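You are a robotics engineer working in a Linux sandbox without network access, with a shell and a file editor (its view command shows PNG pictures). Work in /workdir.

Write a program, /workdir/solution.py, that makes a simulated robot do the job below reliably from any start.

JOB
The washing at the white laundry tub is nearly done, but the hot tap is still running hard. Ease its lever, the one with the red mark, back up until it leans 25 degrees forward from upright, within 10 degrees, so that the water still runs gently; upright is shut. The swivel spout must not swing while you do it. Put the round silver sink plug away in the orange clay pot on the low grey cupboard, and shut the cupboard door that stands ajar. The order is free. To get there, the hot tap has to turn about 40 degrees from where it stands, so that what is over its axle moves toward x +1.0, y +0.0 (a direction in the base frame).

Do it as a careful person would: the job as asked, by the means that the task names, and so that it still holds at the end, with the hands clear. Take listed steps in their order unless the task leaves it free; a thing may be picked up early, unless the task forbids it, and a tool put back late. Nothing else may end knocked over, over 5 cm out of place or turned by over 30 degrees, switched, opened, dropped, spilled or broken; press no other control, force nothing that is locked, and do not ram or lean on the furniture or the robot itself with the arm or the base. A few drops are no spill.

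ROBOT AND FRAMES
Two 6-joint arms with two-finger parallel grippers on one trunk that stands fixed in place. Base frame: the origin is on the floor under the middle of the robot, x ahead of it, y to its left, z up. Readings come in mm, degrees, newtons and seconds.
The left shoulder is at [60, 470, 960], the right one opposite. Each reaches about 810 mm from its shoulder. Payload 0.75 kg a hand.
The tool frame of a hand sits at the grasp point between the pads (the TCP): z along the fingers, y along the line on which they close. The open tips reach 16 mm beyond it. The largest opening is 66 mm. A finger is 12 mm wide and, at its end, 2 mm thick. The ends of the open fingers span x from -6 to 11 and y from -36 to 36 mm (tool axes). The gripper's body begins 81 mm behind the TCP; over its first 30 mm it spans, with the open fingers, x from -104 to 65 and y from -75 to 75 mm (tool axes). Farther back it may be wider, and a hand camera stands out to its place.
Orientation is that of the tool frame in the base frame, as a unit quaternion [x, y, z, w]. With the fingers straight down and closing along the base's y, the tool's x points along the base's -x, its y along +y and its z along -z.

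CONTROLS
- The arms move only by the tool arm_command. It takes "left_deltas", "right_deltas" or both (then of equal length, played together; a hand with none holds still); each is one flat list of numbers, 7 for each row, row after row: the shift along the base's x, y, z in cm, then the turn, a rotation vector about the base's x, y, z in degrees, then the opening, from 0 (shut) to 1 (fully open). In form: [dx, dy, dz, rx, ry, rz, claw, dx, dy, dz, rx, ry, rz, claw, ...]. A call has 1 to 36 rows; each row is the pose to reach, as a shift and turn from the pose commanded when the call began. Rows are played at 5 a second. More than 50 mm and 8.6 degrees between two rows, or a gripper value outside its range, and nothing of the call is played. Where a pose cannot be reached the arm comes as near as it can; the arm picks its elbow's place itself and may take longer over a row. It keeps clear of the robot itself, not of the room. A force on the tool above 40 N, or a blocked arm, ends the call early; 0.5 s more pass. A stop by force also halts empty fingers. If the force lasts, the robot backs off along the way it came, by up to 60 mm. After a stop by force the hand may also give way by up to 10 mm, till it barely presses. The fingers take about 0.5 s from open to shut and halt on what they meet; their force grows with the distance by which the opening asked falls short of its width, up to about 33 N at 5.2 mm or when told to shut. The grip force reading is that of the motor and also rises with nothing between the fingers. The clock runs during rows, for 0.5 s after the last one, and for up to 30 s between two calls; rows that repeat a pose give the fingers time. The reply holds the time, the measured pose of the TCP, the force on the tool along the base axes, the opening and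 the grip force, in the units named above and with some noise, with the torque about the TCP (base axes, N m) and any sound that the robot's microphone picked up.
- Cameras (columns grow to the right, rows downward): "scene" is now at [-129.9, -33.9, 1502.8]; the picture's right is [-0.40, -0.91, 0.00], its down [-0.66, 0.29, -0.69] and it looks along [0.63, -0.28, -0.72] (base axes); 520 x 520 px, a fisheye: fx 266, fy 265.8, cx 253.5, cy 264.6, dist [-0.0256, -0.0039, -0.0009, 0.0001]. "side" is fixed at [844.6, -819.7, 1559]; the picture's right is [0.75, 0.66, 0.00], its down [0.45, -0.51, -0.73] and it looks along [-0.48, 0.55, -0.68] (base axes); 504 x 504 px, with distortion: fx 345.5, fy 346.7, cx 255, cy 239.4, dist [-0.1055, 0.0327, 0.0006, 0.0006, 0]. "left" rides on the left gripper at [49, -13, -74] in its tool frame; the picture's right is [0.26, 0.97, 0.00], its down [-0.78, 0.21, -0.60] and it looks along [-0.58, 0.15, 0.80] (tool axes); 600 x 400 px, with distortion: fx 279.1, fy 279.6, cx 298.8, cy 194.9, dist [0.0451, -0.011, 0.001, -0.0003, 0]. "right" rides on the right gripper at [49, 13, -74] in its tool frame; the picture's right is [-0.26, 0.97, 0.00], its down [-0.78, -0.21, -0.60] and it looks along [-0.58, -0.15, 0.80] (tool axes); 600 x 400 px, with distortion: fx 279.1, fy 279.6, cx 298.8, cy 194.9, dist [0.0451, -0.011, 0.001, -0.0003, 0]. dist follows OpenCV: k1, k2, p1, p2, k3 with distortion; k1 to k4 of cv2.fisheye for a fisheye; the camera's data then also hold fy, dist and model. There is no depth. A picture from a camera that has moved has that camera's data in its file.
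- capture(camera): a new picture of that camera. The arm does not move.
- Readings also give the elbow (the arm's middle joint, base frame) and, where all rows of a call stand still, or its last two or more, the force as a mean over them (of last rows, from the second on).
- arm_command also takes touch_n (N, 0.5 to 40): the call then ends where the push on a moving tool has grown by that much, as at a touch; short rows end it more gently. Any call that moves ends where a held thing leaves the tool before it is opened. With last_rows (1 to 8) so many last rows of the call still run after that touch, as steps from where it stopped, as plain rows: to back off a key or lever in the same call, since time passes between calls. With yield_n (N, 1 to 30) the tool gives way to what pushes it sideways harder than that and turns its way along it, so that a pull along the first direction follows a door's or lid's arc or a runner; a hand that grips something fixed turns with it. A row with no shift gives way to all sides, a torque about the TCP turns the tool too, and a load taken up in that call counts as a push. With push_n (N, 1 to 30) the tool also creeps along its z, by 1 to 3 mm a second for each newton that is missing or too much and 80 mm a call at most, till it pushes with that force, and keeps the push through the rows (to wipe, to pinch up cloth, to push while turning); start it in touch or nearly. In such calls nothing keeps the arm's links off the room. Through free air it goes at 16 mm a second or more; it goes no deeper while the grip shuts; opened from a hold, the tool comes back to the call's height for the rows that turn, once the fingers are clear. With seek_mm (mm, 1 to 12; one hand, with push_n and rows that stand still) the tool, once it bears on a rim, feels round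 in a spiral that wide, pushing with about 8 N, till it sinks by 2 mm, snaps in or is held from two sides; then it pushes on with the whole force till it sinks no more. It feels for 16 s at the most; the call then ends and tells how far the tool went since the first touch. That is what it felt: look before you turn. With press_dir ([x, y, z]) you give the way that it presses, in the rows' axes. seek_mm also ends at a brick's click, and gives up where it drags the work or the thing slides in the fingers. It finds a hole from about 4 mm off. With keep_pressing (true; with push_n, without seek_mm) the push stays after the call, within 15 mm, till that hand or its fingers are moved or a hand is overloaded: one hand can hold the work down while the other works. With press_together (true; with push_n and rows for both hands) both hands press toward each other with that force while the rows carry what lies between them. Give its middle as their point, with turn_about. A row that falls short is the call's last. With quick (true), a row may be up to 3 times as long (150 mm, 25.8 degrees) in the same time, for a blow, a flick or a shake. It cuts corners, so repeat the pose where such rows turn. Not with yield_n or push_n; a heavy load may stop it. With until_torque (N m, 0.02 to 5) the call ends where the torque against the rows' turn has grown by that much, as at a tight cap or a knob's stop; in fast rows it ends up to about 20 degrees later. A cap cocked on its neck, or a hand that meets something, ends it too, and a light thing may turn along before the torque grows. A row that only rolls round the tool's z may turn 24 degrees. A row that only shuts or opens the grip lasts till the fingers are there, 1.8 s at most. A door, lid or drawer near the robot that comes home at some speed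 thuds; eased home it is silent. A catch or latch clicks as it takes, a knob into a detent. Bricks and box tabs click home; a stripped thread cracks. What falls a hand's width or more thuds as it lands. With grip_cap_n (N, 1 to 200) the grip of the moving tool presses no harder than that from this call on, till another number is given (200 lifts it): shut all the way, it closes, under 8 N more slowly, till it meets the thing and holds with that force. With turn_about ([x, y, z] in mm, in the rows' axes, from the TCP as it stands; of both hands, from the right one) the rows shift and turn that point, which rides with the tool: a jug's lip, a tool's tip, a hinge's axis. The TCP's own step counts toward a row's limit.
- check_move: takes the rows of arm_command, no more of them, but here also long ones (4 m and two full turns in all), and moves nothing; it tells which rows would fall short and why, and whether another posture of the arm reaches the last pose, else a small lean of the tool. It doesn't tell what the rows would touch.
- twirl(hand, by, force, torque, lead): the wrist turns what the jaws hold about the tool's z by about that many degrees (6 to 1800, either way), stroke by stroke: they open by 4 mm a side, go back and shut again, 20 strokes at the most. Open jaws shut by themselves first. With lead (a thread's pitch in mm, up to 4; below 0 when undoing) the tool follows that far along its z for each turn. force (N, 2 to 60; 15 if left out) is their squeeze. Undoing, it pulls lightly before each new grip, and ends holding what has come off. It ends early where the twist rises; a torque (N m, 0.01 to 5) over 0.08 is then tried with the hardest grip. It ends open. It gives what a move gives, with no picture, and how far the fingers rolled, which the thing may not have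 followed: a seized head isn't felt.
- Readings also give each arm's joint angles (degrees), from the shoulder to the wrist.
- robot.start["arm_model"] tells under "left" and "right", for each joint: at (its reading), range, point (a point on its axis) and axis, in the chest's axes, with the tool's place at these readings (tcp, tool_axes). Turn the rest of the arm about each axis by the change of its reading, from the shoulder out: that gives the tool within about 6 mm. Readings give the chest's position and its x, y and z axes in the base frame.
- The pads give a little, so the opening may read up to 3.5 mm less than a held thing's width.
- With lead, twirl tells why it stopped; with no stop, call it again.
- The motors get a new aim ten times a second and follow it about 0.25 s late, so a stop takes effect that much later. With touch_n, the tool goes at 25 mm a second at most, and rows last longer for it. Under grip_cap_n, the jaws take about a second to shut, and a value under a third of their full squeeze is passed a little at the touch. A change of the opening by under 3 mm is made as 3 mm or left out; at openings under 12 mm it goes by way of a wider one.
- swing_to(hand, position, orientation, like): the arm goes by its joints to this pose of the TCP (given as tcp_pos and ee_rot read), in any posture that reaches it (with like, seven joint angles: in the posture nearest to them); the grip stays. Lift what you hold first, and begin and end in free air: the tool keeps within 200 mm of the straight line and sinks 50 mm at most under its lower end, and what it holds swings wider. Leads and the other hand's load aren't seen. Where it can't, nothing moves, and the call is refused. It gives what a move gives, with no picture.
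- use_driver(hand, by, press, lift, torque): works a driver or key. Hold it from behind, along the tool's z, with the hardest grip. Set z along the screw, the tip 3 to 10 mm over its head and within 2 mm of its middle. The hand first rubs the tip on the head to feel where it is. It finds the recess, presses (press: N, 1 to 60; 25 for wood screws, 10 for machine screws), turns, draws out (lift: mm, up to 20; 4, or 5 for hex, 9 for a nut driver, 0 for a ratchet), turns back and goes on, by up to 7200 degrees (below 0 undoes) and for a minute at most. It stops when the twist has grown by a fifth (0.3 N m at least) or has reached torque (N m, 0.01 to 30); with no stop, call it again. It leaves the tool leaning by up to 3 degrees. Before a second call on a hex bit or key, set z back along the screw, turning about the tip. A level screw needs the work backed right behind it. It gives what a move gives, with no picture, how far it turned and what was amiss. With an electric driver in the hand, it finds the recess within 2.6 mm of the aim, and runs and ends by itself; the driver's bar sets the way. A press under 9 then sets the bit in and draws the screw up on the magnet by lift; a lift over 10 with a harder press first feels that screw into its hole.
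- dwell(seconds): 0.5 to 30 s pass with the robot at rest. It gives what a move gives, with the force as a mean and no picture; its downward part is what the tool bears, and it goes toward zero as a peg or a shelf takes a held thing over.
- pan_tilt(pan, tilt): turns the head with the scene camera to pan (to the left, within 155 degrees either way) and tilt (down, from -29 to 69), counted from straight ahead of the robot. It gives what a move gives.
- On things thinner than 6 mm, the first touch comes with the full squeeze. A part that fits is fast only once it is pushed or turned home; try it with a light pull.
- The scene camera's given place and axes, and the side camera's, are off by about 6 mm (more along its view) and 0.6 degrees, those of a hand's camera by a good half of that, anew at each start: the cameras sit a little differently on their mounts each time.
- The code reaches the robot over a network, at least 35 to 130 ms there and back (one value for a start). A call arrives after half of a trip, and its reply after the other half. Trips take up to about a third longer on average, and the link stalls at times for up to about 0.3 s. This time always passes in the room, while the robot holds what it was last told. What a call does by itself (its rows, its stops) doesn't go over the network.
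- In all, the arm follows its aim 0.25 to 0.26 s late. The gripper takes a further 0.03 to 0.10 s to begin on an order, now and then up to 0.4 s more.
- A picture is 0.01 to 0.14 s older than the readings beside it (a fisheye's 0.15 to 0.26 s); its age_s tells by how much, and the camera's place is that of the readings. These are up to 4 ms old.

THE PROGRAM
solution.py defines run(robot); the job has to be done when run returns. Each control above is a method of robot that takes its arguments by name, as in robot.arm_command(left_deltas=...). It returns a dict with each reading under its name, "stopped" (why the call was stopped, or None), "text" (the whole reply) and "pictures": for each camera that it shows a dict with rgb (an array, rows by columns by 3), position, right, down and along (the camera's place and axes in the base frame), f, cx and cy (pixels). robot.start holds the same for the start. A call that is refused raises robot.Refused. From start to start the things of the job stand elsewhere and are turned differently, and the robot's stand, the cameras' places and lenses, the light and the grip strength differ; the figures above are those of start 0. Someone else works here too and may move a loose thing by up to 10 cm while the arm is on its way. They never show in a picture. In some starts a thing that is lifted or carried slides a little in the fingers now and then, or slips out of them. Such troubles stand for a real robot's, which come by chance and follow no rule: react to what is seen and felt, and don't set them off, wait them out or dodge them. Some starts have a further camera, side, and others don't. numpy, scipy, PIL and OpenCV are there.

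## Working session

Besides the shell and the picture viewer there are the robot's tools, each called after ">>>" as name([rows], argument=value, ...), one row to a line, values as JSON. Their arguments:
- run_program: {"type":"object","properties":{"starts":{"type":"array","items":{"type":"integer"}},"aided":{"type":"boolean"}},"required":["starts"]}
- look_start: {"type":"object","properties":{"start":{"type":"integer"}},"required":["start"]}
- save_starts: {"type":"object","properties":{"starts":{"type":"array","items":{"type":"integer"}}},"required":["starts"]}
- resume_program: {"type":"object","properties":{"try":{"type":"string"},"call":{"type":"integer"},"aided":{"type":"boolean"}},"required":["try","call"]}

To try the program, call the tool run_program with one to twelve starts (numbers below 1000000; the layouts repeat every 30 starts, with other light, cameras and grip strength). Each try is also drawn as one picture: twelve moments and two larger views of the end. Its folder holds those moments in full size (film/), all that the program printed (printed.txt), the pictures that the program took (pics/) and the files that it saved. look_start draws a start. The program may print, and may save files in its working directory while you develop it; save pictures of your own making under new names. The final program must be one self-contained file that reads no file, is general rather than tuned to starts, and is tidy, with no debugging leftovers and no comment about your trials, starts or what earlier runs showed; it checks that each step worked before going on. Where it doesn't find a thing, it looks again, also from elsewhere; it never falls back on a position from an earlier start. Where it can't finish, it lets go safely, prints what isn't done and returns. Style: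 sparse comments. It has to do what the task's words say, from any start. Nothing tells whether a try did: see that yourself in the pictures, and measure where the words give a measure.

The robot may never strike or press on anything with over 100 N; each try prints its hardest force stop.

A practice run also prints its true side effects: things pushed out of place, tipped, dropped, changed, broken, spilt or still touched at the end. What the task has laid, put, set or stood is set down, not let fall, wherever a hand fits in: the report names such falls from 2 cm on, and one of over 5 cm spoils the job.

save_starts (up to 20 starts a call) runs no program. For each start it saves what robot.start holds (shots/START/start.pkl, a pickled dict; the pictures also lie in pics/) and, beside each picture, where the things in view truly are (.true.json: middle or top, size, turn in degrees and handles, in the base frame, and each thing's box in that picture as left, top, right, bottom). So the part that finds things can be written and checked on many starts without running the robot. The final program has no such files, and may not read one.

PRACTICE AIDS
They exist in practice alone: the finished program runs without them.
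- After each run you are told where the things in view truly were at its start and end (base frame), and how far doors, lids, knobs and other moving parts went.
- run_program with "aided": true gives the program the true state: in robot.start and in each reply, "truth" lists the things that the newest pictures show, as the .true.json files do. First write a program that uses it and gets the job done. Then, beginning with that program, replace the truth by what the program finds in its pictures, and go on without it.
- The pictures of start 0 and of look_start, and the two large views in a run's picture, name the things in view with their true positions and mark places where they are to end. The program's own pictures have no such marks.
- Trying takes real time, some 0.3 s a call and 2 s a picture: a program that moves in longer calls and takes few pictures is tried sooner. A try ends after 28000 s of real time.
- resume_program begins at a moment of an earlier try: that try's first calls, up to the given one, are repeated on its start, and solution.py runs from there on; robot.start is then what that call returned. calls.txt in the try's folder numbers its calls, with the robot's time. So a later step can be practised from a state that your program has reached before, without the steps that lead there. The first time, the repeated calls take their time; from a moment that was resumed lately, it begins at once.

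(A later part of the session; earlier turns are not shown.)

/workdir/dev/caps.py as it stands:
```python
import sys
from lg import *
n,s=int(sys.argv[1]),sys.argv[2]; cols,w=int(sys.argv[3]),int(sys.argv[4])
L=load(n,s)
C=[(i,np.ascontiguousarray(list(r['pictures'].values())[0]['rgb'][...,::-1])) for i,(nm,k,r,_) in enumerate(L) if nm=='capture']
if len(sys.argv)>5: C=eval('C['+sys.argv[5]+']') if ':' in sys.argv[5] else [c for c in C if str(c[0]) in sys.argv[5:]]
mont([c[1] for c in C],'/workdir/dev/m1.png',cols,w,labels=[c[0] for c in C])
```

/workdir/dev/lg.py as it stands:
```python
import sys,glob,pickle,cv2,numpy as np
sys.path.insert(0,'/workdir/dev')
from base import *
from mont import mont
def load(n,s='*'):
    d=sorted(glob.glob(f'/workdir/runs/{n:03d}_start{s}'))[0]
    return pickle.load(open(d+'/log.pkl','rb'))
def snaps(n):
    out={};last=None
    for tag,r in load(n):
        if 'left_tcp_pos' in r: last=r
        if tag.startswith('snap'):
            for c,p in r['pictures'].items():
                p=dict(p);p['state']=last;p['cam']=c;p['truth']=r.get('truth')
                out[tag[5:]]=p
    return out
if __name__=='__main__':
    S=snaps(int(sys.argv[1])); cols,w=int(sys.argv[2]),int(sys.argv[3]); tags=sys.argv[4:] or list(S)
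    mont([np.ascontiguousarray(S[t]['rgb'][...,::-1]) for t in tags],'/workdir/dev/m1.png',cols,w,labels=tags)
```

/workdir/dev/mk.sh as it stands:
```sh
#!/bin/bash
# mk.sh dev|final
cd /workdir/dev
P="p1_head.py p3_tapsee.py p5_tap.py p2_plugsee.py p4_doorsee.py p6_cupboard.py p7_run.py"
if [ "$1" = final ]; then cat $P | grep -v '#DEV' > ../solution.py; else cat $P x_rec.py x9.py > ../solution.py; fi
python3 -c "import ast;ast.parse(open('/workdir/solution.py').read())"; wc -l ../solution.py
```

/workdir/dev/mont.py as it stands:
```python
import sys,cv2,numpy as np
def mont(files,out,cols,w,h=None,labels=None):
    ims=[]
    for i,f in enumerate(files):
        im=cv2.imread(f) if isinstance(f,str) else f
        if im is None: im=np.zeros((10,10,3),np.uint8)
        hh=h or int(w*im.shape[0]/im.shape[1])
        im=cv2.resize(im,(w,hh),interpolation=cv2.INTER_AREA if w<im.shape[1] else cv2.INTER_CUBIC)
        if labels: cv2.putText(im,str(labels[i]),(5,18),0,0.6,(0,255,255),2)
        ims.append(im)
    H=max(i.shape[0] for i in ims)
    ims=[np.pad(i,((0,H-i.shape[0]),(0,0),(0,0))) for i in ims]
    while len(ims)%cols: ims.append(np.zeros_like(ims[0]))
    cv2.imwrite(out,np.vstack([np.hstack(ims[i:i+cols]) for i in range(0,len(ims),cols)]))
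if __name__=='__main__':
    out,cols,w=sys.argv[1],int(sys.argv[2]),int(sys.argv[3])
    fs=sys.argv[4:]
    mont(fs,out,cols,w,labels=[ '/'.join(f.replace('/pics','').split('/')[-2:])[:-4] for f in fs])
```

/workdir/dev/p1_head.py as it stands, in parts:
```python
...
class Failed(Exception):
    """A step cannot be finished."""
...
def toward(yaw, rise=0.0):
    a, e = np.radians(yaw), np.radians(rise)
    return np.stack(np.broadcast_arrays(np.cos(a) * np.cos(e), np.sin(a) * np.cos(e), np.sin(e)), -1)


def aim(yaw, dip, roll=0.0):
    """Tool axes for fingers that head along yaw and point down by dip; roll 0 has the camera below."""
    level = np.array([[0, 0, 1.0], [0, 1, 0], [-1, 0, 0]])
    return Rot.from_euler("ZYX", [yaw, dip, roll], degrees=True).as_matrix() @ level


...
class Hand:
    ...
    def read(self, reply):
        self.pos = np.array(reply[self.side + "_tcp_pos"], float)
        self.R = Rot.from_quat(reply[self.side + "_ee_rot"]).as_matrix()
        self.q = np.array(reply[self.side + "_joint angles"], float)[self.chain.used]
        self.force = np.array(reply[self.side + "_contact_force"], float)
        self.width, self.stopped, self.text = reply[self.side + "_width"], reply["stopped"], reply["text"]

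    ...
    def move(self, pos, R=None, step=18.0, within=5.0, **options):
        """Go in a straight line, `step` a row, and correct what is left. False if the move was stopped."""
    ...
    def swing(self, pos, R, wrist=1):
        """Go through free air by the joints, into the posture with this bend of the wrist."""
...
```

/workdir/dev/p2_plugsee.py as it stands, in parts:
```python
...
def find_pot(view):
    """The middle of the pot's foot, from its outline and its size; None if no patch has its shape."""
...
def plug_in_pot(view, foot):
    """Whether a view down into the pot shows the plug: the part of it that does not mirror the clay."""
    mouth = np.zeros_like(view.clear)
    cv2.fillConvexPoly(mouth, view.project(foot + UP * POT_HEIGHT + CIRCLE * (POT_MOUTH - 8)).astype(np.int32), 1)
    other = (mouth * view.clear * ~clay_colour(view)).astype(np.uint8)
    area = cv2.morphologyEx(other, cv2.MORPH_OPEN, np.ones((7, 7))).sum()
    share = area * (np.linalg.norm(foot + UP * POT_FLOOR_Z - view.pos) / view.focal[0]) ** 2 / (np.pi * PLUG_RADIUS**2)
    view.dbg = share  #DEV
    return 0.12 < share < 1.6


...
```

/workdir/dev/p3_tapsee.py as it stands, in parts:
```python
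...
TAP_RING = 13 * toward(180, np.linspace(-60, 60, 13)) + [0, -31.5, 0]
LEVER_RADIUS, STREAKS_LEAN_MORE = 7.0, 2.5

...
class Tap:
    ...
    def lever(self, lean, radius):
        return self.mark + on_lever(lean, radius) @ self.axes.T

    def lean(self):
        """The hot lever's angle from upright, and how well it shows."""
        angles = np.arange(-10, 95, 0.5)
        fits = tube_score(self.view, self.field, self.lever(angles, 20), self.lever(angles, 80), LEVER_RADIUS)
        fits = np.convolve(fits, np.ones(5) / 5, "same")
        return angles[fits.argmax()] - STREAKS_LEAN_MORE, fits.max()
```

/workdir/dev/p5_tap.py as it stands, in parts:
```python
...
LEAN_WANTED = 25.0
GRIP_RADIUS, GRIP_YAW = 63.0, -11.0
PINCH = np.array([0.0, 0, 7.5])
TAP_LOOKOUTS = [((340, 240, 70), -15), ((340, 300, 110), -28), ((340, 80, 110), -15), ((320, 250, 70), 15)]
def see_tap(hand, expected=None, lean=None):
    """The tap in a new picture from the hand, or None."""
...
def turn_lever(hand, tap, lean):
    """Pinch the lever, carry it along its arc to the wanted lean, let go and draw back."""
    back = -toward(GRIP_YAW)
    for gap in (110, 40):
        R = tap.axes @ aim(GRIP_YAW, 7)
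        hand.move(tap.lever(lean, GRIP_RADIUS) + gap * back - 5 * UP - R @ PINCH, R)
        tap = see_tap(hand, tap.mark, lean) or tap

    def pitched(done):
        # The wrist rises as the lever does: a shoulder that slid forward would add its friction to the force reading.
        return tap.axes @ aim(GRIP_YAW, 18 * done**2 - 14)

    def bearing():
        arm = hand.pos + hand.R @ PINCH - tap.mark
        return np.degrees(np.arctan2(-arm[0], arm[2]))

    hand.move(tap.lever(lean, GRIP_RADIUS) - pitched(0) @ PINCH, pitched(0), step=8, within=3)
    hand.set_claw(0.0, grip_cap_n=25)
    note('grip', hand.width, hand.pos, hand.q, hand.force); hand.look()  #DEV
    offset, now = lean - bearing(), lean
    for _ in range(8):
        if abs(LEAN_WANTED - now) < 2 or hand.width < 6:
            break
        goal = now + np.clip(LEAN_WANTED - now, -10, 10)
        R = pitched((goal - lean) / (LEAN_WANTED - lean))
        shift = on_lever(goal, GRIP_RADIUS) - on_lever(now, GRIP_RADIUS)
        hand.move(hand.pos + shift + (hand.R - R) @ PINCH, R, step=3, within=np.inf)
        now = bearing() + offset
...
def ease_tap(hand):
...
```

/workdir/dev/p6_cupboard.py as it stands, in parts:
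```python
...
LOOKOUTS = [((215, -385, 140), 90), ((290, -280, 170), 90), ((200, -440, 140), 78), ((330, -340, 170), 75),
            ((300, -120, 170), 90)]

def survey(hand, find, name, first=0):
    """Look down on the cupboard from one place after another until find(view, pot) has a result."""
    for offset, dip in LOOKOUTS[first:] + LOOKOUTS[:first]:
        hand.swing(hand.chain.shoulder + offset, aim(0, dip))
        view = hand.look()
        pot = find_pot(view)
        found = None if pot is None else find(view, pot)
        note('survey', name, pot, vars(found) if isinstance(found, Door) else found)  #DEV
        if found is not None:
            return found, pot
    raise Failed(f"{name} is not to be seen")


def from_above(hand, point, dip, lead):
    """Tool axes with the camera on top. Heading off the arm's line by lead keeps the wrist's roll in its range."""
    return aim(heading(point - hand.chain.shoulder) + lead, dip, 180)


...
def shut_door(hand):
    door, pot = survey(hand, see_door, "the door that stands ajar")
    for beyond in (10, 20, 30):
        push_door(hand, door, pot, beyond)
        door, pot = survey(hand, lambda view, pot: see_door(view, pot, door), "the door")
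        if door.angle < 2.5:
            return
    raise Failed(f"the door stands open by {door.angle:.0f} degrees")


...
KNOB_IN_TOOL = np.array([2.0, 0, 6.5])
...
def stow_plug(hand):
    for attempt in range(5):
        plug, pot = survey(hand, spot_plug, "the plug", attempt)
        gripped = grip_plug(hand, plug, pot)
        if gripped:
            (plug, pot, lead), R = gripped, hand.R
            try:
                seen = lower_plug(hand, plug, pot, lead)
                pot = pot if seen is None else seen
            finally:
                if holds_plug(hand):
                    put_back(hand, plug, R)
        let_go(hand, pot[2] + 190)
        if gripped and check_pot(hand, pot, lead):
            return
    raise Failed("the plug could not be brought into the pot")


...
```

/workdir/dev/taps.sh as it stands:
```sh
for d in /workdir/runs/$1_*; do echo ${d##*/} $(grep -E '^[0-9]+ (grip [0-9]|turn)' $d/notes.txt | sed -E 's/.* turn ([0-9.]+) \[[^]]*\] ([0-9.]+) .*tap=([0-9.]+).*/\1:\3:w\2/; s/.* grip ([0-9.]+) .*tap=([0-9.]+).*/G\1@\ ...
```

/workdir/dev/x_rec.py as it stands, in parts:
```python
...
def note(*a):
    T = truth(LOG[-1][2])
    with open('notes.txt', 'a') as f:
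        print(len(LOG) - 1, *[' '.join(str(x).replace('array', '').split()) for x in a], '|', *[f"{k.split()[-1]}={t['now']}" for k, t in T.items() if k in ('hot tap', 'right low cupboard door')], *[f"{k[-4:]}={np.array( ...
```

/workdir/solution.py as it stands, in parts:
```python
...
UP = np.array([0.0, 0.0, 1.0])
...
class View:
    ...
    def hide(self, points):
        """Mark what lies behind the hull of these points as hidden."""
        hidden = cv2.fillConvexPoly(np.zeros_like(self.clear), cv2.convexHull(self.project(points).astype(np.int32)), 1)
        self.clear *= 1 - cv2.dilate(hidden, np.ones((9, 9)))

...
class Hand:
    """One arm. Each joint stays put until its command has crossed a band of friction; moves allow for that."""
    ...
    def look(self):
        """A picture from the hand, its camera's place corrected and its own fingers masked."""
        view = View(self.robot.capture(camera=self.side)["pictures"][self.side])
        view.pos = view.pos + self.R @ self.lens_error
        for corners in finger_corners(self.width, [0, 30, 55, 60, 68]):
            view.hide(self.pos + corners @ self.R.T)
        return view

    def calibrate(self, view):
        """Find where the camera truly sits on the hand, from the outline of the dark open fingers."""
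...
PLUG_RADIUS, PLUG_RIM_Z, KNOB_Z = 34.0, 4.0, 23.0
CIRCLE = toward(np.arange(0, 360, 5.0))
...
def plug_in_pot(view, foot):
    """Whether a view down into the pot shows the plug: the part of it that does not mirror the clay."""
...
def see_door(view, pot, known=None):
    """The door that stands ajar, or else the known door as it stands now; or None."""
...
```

```bash
cd /workdir/dev; sed -i 's/PINCH = np.array(\[0.0, 0, 7.5\])/PINCH = np.array([3.0, 0, 13.0])/' p5_tap.py; grep -n "^PINCH" p5_tap.py; ./mk.sh dev; cat >> ../solution.py <<'E'

def job(robot):
    right = Hand(robot, "right"); right.calibrate(right.look()); ease_tap(right)
E
```

```text
5:PINCH = np.array([3.0, 0, 13.0])
1003 ../solution.py
```

>>> run_program(starts=[39,41,4,16,30,40], aided=true)

```text
start 39: the program ran to its end; ended at 28 s after 20 calls; force stops 0; side effects: none; picture: runs/019_start39/film.png
truly, at the start (base frame, mm): hot tap middle [815.0, -416.0, 919.0], turned to 65.0 degrees (shut 0.0, open 85.0); plug middle [538.0, 201.0, 813.0], turned -110.0 degrees; clay pot middle [638.0, 60.0, 858.0], turned -180.0 degrees; right low cupboard door middle [391.0, 46.0, 441.0], turned to 25.0 degrees (shut 0.0, open 108.0); tap spout middle [756.0, -480.0, 1130.0], turned to 0.0 degrees (shut 0.0, open 60.0)
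truly, at the end (base frame, mm): hot tap middle [824.0, -416.0, 928.0], turned to 27.9 degrees (shut 0.0, open 85.0); plug middle [538.0, 201.0, 813.0], turned -110.0 degrees; clay pot middle [638.0, 60.0, 858.0], turned -180.0 degrees; right low cupboard door middle [391.0, 46.0, 441.0], turned to 25.0 degrees (shut 0.0, open 108.0); tap spout middle [756.0, -480.0, 1130.0], turned to 0.0 degrees (shut 0.0, open 60.0); cold tap middle [834.0, -544.0, 931.0], turned to 0.0 degrees (shut 0.0, open 85.0); sponge middle [638.0, -50.0, 816.0]
truly, parts that move: hot tap turns from 0 (shut) to 85 (open) degrees: 65 at the start, 27.9 to 65 on the way, 27.9 at the end; right low cupboard door turns from 0 (shut) to 108 (open) degrees: 25 at the start, 25 to 25 on the way, 25 at the end; tap spout turns from 0 (shut) to 60 (open) degrees: 0 at the start, 0 to 0 on the way, 0 at the end; cold tap turns from 0 (shut) to 85 (open) degrees: 0 at the start, 0 to 0 on the way, 0 at the end

start 41: the program ran to its end; ended at 30 s after 20 calls; force stops 0; side effects: none; picture: runs/019_start41/film.png
truly, at the start (base frame, mm): hot tap middle [815.0, -367.0, 919.0], turned to 65.0 degrees (shut 0.0, open 85.0); plug middle [520.0, 193.0, 813.0], turned 167.0 degrees; clay pot middle [570.0, 74.0, 858.0], turned 180.0 degrees; right low cupboard door middle [391.0, 96.0, 441.0], turned to 25.0 degrees (shut 0.0, open 108.0); tap spout middle [756.0, -430.0, 1130.0], turned to 0.0 degrees (shut 0.0, open 60.0); sponge middle [570.0, -36.0, 816.0]
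truly, at the end (base frame, mm): hot tap middle [824.0, -367.0, 928.0], turned to 30.0 degrees (shut 0.0, open 85.0); plug middle [520.0, 193.0, 813.0], turned 167.0 degrees; clay pot middle [570.0, 74.0, 858.0], turned 180.0 degrees; right low cupboard door middle [391.0, 96.0, 441.0], turned to 25.0 degrees (shut 0.0, open 108.0); tap spout middle [756.0, -430.0, 1130.0], turned to 0.0 degrees (shut 0.0, open 60.0); cold tap middle [834.0, -494.0, 931.0], turned to 0.0 degrees (shut 0.0, open 85.0); sponge middle [570.0, -36.0, 816.0]
truly, parts that move: hot tap turns from 0 (shut) to 85 (open) degrees: 65 at the start, 30 to 65 on the way, 30 at the end; right low cupboard door turns from 0 (shut) to 108 (open) degrees: 25 at the start, 25 to 25 on the way, 25 at the end; tap spout turns from 0 (shut) to 60 (open) degrees: 0 at the start, 0 to 0 on the way, 0 at the end; cold tap turns from 0 (shut) to 85 (open) degrees: 0 at the start, 0 to 0 on the way, 0 at the end

start 4: the program ran to its end; ended at 31 s after 21 calls; force stops 0; side effects: none; picture: runs/019_start4/film.png
truly, at the start (base frame, mm): hot tap middle [815.0, -417.0, 919.0], turned to 65.0 degrees (shut 0.0, open 85.0); plug middle [547.0, 200.0, 813.0], turned -25.0 degrees; clay pot middle [570.0, 27.0, 858.0], turned 180.0 degrees; right low cupboard door middle [391.0, 46.0, 441.0], turned to 25.0 degrees (shut 0.0, open 108.0); tap spout middle [756.0, -480.0, 1130.0], turned to 0.0 degrees (shut 0.0, open 60.0); sponge middle [570.0, -83.0, 816.0]
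truly, at the end (base frame, mm): hot tap middle [825.0, -417.0, 929.0], turned to 24.0 degrees (shut 0.0, open 85.0); plug middle [547.0, 200.0, 813.0], turned -25.0 degrees; clay pot middle [570.0, 27.0, 858.0], turned 180.0 degrees; right low cupboard door middle [391.0, 46.0, 441.0], turned to 25.0 degrees (shut 0.0, open 108.0); tap spout middle [756.0, -480.0, 1130.0], turned to 0.0 degrees (shut 0.0, open 60.0); cold tap middle [834.0, -544.0, 931.0], turned to 0.0 degrees (shut 0.0, open 85.0); sponge middle [570.0, -83.0, 816.0]
truly, parts that move: hot tap turns from 0 (shut) to 85 (open) degrees: 65 at the start, 24 to 65 on the way, 24 at the end; right low cupboard door turns from 0 (shut) to 108 (open) degrees: 25 at the start, 25 to 25 on the way, 25 at the end; tap spout turns from 0 (shut) to 60 (open) degrees: 0 at the start, 0 to 0 on the way, 0 at the end; cold tap turns from 0 (shut) to 85 (open) degrees: 0 at the start, 0 to 0 on the way, 0 at the end

start 16: the program ran to its end; ended at 67 s after 47 calls; force stops 0; side effects: none; picture: runs/019_start16/film.png
truly, at the start (base frame, mm): hot tap middle [815.0, -416.0, 919.0], turned to 65.0 degrees (shut 0.0, open 85.0); plug middle [618.0, 193.0, 813.0], turned 58.0 degrees; clay pot middle [602.0, 60.0, 858.0], turned -180.0 degrees; right low cupboard door middle [391.0, 46.0, 441.0], turned to 25.0 degrees (shut 0.0, open 108.0); tap spout middle [756.0, -480.0, 1130.0], turned to 0.0 degrees (shut 0.0, open 60.0)
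truly, at the end (base frame, mm): hot tap middle [825.0, -416.0, 928.0], turned to 27.6 degrees (shut 0.0, open 85.0); plug middle [618.0, 193.0, 813.0], turned 58.0 degrees; clay pot middle [602.0, 60.0, 858.0], turned -180.0 degrees; right low cupboard door middle [391.0, 46.0, 441.0], turned to 25.0 degrees (shut 0.0, open 108.0); tap spout middle [756.0, -480.0, 1130.0], turned to 0.0 degrees (shut 0.0, open 60.0); cold tap middle [834.0, -544.0, 931.0], turned to 0.0 degrees (shut 0.0, open 85.0); sponge middle [602.0, -50.0, 816.0]
truly, parts that move: hot tap turns from 0 (shut) to 85 (open) degrees: 65 at the start, 27.6 to 65.1 on the way, 27.6 at the end; right low cupboard door turns from 0 (shut) to 108 (open) degrees: 25 at the start, 25 to 25 on the way, 25 at the end; tap spout turns from 0 (shut) to 60 (open) degrees: 0 at the start, 0 to 0 on the way, 0 at the end; cold tap turns from 0 (shut) to 85 (open) degrees: 0 at the start, 0 to 0 on the way, 0 at the end

start 30: the program ran to its end; ended at 45 s after 33 calls; force stops 0; side effects: none; picture: runs/019_start30/film.png
truly, at the start (base frame, mm): hot tap middle [815.0, -416.0, 919.0], turned to 65.0 degrees (shut 0.0, open 85.0); plug middle [646.0, 213.0, 813.0], turned -54.0 degrees; clay pot middle [614.0, 60.0, 858.0], turned -180.0 degrees; right low cupboard door middle [391.0, 46.0, 441.0], turned to 25.0 degrees (shut 0.0, open 108.0); tap spout middle [756.0, -480.0, 1130.0], turned to 0.0 degrees (shut 0.0, open 60.0)
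truly, at the end (base frame, mm): hot tap middle [825.0, -416.0, 929.0], turned to 27.1 degrees (shut 0.0, open 85.0); plug middle [646.0, 213.0, 813.0], turned -54.0 degrees; clay pot middle [614.0, 60.0, 858.0], turned -180.0 degrees; right low cupboard door middle [391.0, 46.0, 441.0], turned to 25.0 degrees (shut 0.0, open 108.0); tap spout middle [756.0, -480.0, 1130.0], turned to 0.0 degrees (shut 0.0, open 60.0); cold tap middle [834.0, -544.0, 931.0], turned to 0.0 degrees (shut 0.0, open 85.0); sponge middle [614.0, -50.0, 816.0]
truly, parts that move: hot tap turns from 0 (shut) to 85 (open) degrees: 65 at the start, 27.1 to 65.1 on the way, 27.1 at the end; right low cupboard door turns from 0 (shut) to 108 (open) degrees: 25 at the start, 25 to 25 on the way, 25 at the end; tap spout turns from 0 (shut) to 60 (open) degrees: 0 at the start, 0 to 0 on the way, 0 at the end; cold tap turns from 0 (shut) to 85 (open) degrees: 0 at the start, 0 to 0 on the way, 0 at the end

start 40: the program ran to its end; ended at 46 s after 32 calls; force stops 0; side effects: none; picture: runs/019_start40/film.png
truly, at the start (base frame, mm): hot tap middle [815.0, -417.0, 919.0], turned to 65.0 degrees (shut 0.0, open 85.0); plug middle [624.0, 188.0, 813.0], turned 37.0 degrees; clay pot middle [592.0, 60.0, 858.0], turned 180.0 degrees; right low cupboard door middle [391.0, 46.0, 441.0], turned to 25.0 degrees (shut 0.0, open 108.0); tap spout middle [756.0, -480.0, 1130.0], turned to 0.0 degrees (shut 0.0, open 60.0); sponge middle [592.0, -50.0, 816.0]
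truly, at the end (base frame, mm): hot tap middle [826.0, -417.0, 929.0], turned to 23.4 degrees (shut 0.0, open 85.0); plug middle [624.0, 188.0, 813.0], turned 37.0 degrees; clay pot middle [592.0, 60.0, 858.0], turned 180.0 degrees; right low cupboard door middle [391.0, 46.0, 441.0], turned to 25.0 degrees (shut 0.0, open 108.0); tap spout middle [756.0, -480.0, 1130.0], turned to 0.0 degrees (shut 0.0, open 60.0); cold tap middle [834.0, -544.0, 931.0], turned to 0.0 degrees (shut 0.0, open 85.0); sponge middle [592.0, -50.0, 816.0]
truly, parts that move: hot tap turns from 0 (shut) to 85 (open) degrees: 65 at the start, 23.4 to 65.1 on the way, 23.4 at the end; right low cupboard door turns from 0 (shut) to 108 (open) degrees: 25 at the start, 25 to 25 on the way, 25 at the end; tap spout turns from 0 (shut) to 60 (open) degrees: 0 at the start, 0 to 0 on the way, 0 at the end; cold tap turns from 0 (shut) to 85 (open) degrees: 0 at the start, 0 to 0 on the way, 0 at the end
```

```bash
bash /workdir/dev/taps.sh 019
```

```text
019_start16 G13.9@65.1 57.3:58.6:w13.9 46.4:48.7:w13.3 36.5:39.6:w13.0 26.4:30.0:w12.8 G12.1@30.8 26.8:30.6:w10.4 G10.6@31.4 27.8:30.6:w10.4 24.7:27.7:w10.4 | 28.5 vs 27.6
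019_start30 G12.9@65.1 53.0:56.7:w12.9 41.8:45.7:w12.9 30.4:35.2:w12.9 25.1:30.6:w12.9 G8.6@32.1 27.5:29.0:w8.6 25.2:27.2:w8.2 | 28. vs 27.1
019_start39 G13.0@65.0 56.7:60.1:w13.0 44.9:47.9:w13.0 34.3:37.7:w13.0 24.3:28.0:w13.0 | 29. vs 27.9
019_start4 G13.1@65.0 59.7:58.7:w13.1 49.0:48.4:w13.1 37.7:37.3:w12.8 27.3:26.7:w12.8 24.8:24.1:w13.1 | 26. vs 24.0
019_start40 G13.3@65.1 54.7:59.0:w13.3 42.8:48.0:w12.9 32.2:37.3:w12.9 23.6:28.6:w12.9 G13.3@28.6 25.5:23.4:w13.3 | 25. vs 23.4
019_start41 G13.3@65.0 59.0:60.7:w13.3 48.7:51.5:w13.0 37.6:40.7:w13.0 26.1:30.1:w13.0 | 29.5 vs 30.0
```

```bash
cd /workdir/runs; for s in 30 16; do echo == $s; grep -E 'see_tap|grip [0-9]|turn ' 019_start$s/notes.txt | sed -E 's/ door=.*//' | cut -c1-160 | tail -n +8; done; cd ../dev; python3 - <<'E'
from lg import *
for s in (30,16):
    L=load(19,str(s)); print([i for i,l in enumerate(L) if l[0]=='capture'])
E
python3 caps.py 19 30 3 450 5:8
```

```text
== 30
15 turn 30.4 [ 1.7 -7.1 -3.4] 12.9 [-14.2 -2. -5.7] [ 12.1 53.6 64. 30.9 -37.8 -33.1]  | tap=35.2
16 turn 25.1 [ 1.7 -10.5 -4. ] 12.9 [-9.7 -1.9 -6.4] [ 12. 52.1 62. 40.6 -30.3 -42.1]  | tap=30.6
20 see_tap [(0.49, '[ 846.4 -394.6 935.1]', '[-5.8 -0.7 0.5]', '[32.5 0.7]')] | tap=30.2
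22 see_tap [] | tap=30.2
24 see_tap [] | tap=30.2
26 grip 8.6 [ 798.3 -378.1 985.9] [ 12.2 59.9 55.4 27.6 -45.6 -31.8] [-10.7 -0.2 5.1] | tap=32.1
28 turn 27.5 [ 3.2 1.1 -7.5] 8.6 [-5.9 0.5 -7.2] [ 12.7 54.6 52.6 61.5 -27.8 -63.4]  | tap=29.0
29 turn 25.2 [ 2.8 1.5 -7.5] 8.2 [-22.1 -1. 1.8] [ 12.3 54.7 52.5 59. -26.9 -60.6]  | tap=27.2
33 see_tap [(0.51, '[ 844.8 -397.3 931.7]', '[-6.1 -1.1 0.3]', '[28. 0.8]')] | tap=27.1
== 16
16 turn 36.5 [ 2.7 0.3 -3.6] 13.0 [-8.5 -1.9 -7.9] [ 11.7 53.9 66.4 34. -45.1 -30. ]  | tap=39.6
17 turn 26.4 [ 2.8 -1.6 -5.4] 12.8 [-13. -0.2 -7.8] [ 11.4 52. 63.7 43.3 -35.4 -39.8]  | tap=30.0
21 see_tap [(0.57, '[ 827.8 -420.2 918.3]', '[-1.5 -0.5 -2.1]', '[30. 0.7]')] | tap=30.0
23 see_tap [(0.85, '[ 833.7 -409.6 924.6]', '[-0.1 1. -1.1]', '[32. 0.5]')] | tap=30.0
25 see_tap [(0.76, '[ 833.3 -411.3 921. ]', '[ 1.3 0.2 -2.2]', '[26. 0.5]')] | tap=30.0
27 grip 12.1 [ 790.6 -403.7 974.9] [ 11.5 58.3 59.3 33.1 -47.6 -28.7] [-1.7 3.2 1.4] | tap=30.8
29 turn 26.8 [ 3.7 0.6 -5. ] 10.4 [-12.3 0.1 -7.3] [ 11.4 52. 58.5 60.4 -29.3 -54.2]  | tap=30.6
33 see_tap [(0.56, '[ 828.6 -420.6 917.7]', '[-2.1 -1.1 -2.8]', '[30. 0.7]')] | tap=30.5
35 see_tap [(0.83, '[ 835.1 -409.7 923.6]', '[ 0.2 -0. -1.5]', '[24.5 0.6]')] | tap=30.5
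37 see_tap [(0.7, '[ 832.6 -410.9 922.1]', '[ 1.2 0.2 -2.3]', '[23.5 0.5]')] | tap=30.5
40 grip 10.6 [ 788.6 -403.3 980.2] [ 11.6 57.7 59.9 33.1 -48.2 -28.8] [-4.6 2.2 -0.1] | tap=31.4
42 turn 27.8 [ 3.3 0.8 -1.8] 10.4 [-8.8 -0.3 -5. ] [ 11.4 51. 59.5 60.5 -28.8 -54.4]  | tap=30.6
43 turn 24.7 [ 3.2 0.6 -2. ] 10.4 [-29.1 -2. 3.8] [ 11.2 51.6 58.4 60.4 -28.5 -54.2]  | tap=27.7
47 see_tap [(0.57, '[ 826.8 -419.3 918.2]', '[-1.9 -0.6 -2.2]', '[28.5 0.7]')] | tap=27.6
[1, 3, 5, 7, 9, 12, 20, 22, 24, 27, 33]
[1, 3, 5, 7, 9, 13, 21, 23, 25, 28, 33, 35, 37, 41, 47]
```

View /workdir/dev/m1.png

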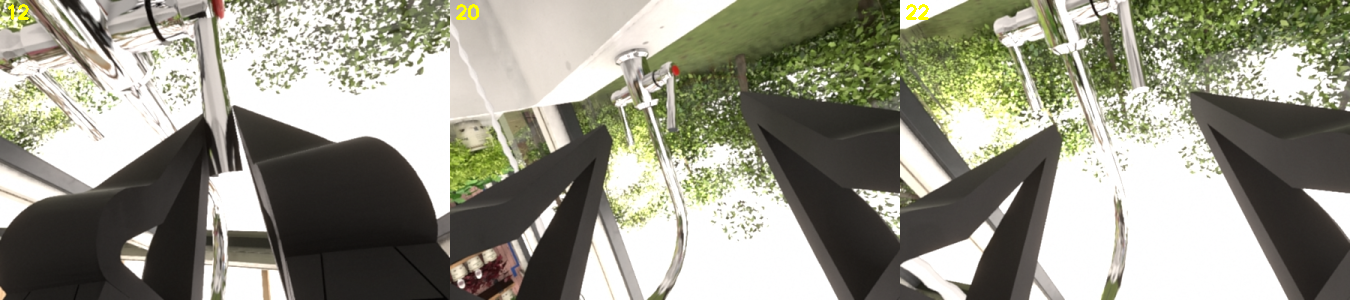

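```bash
cd /workdir/dev; cat > t9.py <<'E'
import glob,re,numpy as np
A=[];B=[]
for d in sorted(glob.glob('../runs/01[4569]_*')):
    N=open(d+'/notes.txt').read().splitlines()
    S=[l for l in N if 'see_tap [(' in l]
    def f(l): return float(re.search(r"'\[ *([\d.]+) +[\d.]+ *\]'\)\]",l)[1])-float(re.search(r'tap=([\d.]+)',l)[1])
    A.append(f(S[1]));B.append(f(S[-1]))
for X in (A,B): print(np.mean(X).round(1),np.std(X).round(1),np.min(X).round(1),np.max(X).round(1))
E
python3 t9.py
```

```text
-1.2 1.7 -4.0 2.5
1.2 1.5 -2.0 3.8
```

```bash
cd /workdir/dev; python3 - <<'E'
s=open('p3_tapsee.py').read()
s=s.replace("LEVER_RADIUS, STREAKS_LEAN_MORE = 7.0, 2.5","LEVER_RADIUS, STREAKS_TO_LEAN = 7.0, [1.06, -5.3]")
s=s.replace("return angles[fits.argmax()] - STREAKS_LEAN_MORE, fits.max()","return np.polyval(STREAKS_TO_LEAN, angles[fits.argmax()]), fits.max()")
open('p3_tapsee.py','w').write(s)
s=open('p5_tap.py').read()
old=s[s.index("    back = -toward(GRIP_YAW)\n    for gap"):s.index("    def pitched")]
new='''    back, from_afar = -toward(GRIP_YAW), tap
    for gap in (110, 40):
        R = tap.axes @ aim(GRIP_YAW, 7)
        before = tap.lever(lean, GRIP_RADIUS) + gap * back
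        hand.move(np.r_[before[:2], tap.mark[2] + 18] - R @ PINCH, R)
        tap = see_tap(hand, tap.mark, lean) or tap
    if tap is from_afar:
        return tap

'''
s=s.replace(old,new)
s=s.replace("GRIP_RADIUS, GRIP_YAW = 63.0, -11.0","GRIP_RADIUS, GRIP_YAW, LEVER_TRAILS = 63.0, -11.0, 2.0")
s=s.replace("offset, now = lean - bearing(), lean","offset, now = lean - bearing() + np.sign(lean - LEAN_WANTED) * LEVER_TRAILS, lean")
s=s.replace("PINCH = np.array([3.0, 0, 13.0])","PINCH = np.array([3.0, 0, 13.5])")
open('p5_tap.py','w').write(s)
s=open('p6_cupboard.py').read()
old=s[s.index("def survey("):s.index("def from_above")]
new='''def survey(hand, find, name, pot=None):
    """Look down on the cupboard from one place after another until find(view, pot) has a result."""
    for offset, dip in LOOKOUTS:
        hand.swing(hand.chain.shoulder + offset, aim(0, dip))
        view = hand.look()
        seen = find_pot(view)
        pot = pot if seen is None else seen
        found = None if pot is None else find(view, pot)
        note('survey', name, seen, vars(found) if isinstance(found, Door) else found)  #DEV
        if found is not None:
            return found, pot
    raise Failed(f"{name} is not to be seen")


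'''
s=s.replace(old,new)
open('p6_cupboard.py','w').write(s)
E
sed -n '/^def turn_lever/,/^def ease_tap/p' p5_tap.py
```

```text
def turn_lever(hand, tap, lean):
    """Pinch the lever, carry it along its arc to the wanted lean, let go and draw back."""
    back, from_afar = -toward(GRIP_YAW), tap
    for gap in (110, 40):
        R = tap.axes @ aim(GRIP_YAW, 7)
        before = tap.lever(lean, GRIP_RADIUS) + gap * back
        hand.move(np.r_[before[:2], tap.mark[2] + 18] - R @ PINCH, R)
        tap = see_tap(hand, tap.mark, lean) or tap
    if tap is from_afar:
        return tap

    def pitched(done):
        # The wrist rises as the lever does: a shoulder that slid forward would add its friction to the force reading.
        return tap.axes @ aim(GRIP_YAW, 18 * done**2 - 14)

    def bearing():
        arm = hand.pos + hand.R @ PINCH - tap.mark
        return np.degrees(np.arctan2(-arm[0], arm[2]))

    hand.move(tap.lever(lean, GRIP_RADIUS) - pitched(0) @ PINCH, pitched(0), step=8, within=3)
    hand.set_claw(0.0, grip_cap_n=25)
    note('grip', hand.width, hand.pos, hand.q, hand.force); hand.look()  #DEV
    offset, now = lean - bearing() + np.sign(lean - LEAN_WANTED) * LEVER_TRAILS, lean
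    for _ in range(8):
        if abs(LEAN_WANTED - now) < 2 or hand.width < 6:
            break
        goal = now + np.clip(LEAN_WANTED - now, -10, 10)
        R = pitched((goal - lean) / (LEAN_WANTED - lean))
        shift = on_lever(goal, GRIP_RADIUS) - on_lever(now, GRIP_RADIUS)
        hand.move(hand.pos + shift + (hand.R - R) @ PINCH, R, step=3, within=np.inf)
        now = bearing() + offset
        note('turn', round(now, 1), hand.pos + hand.R @ PINCH - tap.lever(now, GRIP_RADIUS), hand.width, hand.force, hand.q, hand.stopped or '')  #DEV
    hand.set_claw(1.0)
    hand.move(hand.pos + 90 * back, within=12)
    return tap


def ease_tap(hand):
```

```bash
cd /workdir/dev; python3 - <<'E'
s=open('p6_cupboard.py').read()
s=s.replace("def survey(hand, find, name, pot=None):","def survey(hand, find, name, pot=None, first=0):")
s=s.replace("    for offset, dip in LOOKOUTS:\n        hand.swing","    for offset, dip in LOOKOUTS[first:] + LOOKOUTS[:first]:\n        hand.swing")
s=s.replace("""    for attempt in range(5):
        plug, pot = survey(hand, spot_plug, "the plug", attempt)""","""    pot = None
    for attempt in range(5):
        plug, pot = survey(hand, spot_plug, "the plug", pot, attempt)""")
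s=s.replace('see_door(view, pot, door), "the door")','see_door(view, pot, door), "the door", pot)')
open('p6_cupboard.py','w').write(s)
E
./mk.sh dev
cat > e5.py <<'E'
exec(open('/workdir/solution.py').read())
import glob,re
def vec(s): return np.array([float(x) for x in s.split()])
for d in sorted(glob.glob('../runs/01[456]_*')):
    N=open(d+'/notes.txt').read().splitlines()
    L=pickle.load(open(d+'/log.pkl','rb'))
    class F:
        start=L[0][2]
        def capture(self,camera): return L[self.i][2]
    f=F(); h=Hand(f,'left'); f.i=1; h.calibrate(h.look())
    out={'approach':[],'pot':[],'check':[]}
    for l in N:
        m=re.match(r'(\d+) approach \d+ \[[^]]*\] \[([^]]*)\]',l) or re.match(r'(\d+) pot \[([^]]*)\]',l) or re.match(r'(\d+) check \[([^]]*)\]',l)
        if not m: continue
        i=int(m[1]); f.i=i; h.read(L[i-1][2]); v=h.look(); kind=l.split()[1]
        if kind=='pot':
            knob = h.pos + h.R @ KNOB_IN_TOOL
            v.hide(knob - UP * (KNOB_Z - PLUG_RIM_Z) + CIRCLE * (PLUG_RADIUS + 6))
        plug_in_pot(v,vec(m[2])); out[kind].append(round(float(v.dbg),2))
    print(d[-11:],max(out['approach']),out['pot'],out['check'])
E
python3 e5.py
```

```text
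1008 ../solution.py
/014_start0 0.0 [0.0, 0.0, 0.0] [0.7]
014_start12 0.0 [0.0, 0.0, 0.0] [0.73]
/014_start2 0.0 [0.0, 0.0, 0.0] [0.74]
/014_start4 0.0 [0.0, 0.0, 0.0, 0.0] [0.75]
/014_start6 0.0 [0.0, 0.0, 0.0] [0.73]
/014_start9 0.0 [0.0, 0.0, 0.0] [0.72]
015_start10 0.0 [0.0, 0.0, 0.0] [0.72]
015_start11 0.0 [0.0, 0.0, 0.0] [0.75]
015_start13 0.0 [0.0, 0.0] [0.69]
015_start14 0.0 [0.0, 0.0, 0.0] [0.72]
015_start15 0.0 [0.0, 0.0, 0.0] [0.73]
015_start16 0.0 [0.0, 0.0, 0.0] [0.74]
015_start17 0.0 [0.0, 0.0, 0.0] [0.77]
015_start18 0.0 [0.0, 0.0, 0.0] [0.74]
015_start19 0.0 [0.0, 0.0, 0.0] [0.66]
/015_start7 0.0 [0.0, 0.0, 0.0] [0.72]
/015_start8 0.0 [0.0, 0.0, 0.0] [0.75]
/016_start1 0.0 [0.0, 0.0, 0.11, 0.09] [0.71]
/016_start3 0.0 [0.0, 0.0, 0.0] [0.75]
016_start30 0.0 [0.0, 0.0, 0.0] [0.72]
016_start32 0.0 [0.0, 0.0, 0.0] [0.8]
016_start34 0.0 [0.0, 0.0, 0.0, 0.0] [0.0, 0.0, 0.73]
016_start36 0.0 [0.0, 0.0, 0.0, 0.0] [0.66]
016_start37 0.0 [0.0, 0.0, 0.0] [0.78]
016_start38 0.0 [0.0, 0.0, 0.0] [0.71]
016_start39 0.0 [0.0, 0.0, 0.0] [0.75]
016_start40 0.0 [0.0, 0.0, 0.0, 0.0] [0.41]
016_start41 0.0 [0.0, 0.0, 0.0] [0.72]
/016_start5 0.0 [0.0, 0.0, 0.0] [0.73]
```

```bash
cd /workdir/dev; sed -i 's/return 0.12 < share < 1.6/return 0.15 < share < 1.6/' p2_plugsee.py; ./mk.sh dev; cat > sum.sh <<'E'
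for d in /workdir/runs/$1_*; do echo ${d##*/} $(cat $d/printed.txt | tail -3) plugrips=$(grep -c gripped $d/notes.txt) choice=$(grep -c 'grip choice' $d/notes.txt) levergrips=$(grep -cE ' grip [0-9]' $d/notes.txt) pushes=$(grep -c 'near strip' $d/notes.txt) checks=$(grep ' check ' $d/notes.txt | sed -E 's/.*\] ([0-9.]{3,4})[0-9]* (True|False).*/\1/' | tr '\n' ' ') $(grep -c 'left the tool' $d/notes.txt); done
E
```

```text
1008 ../solution.py
```

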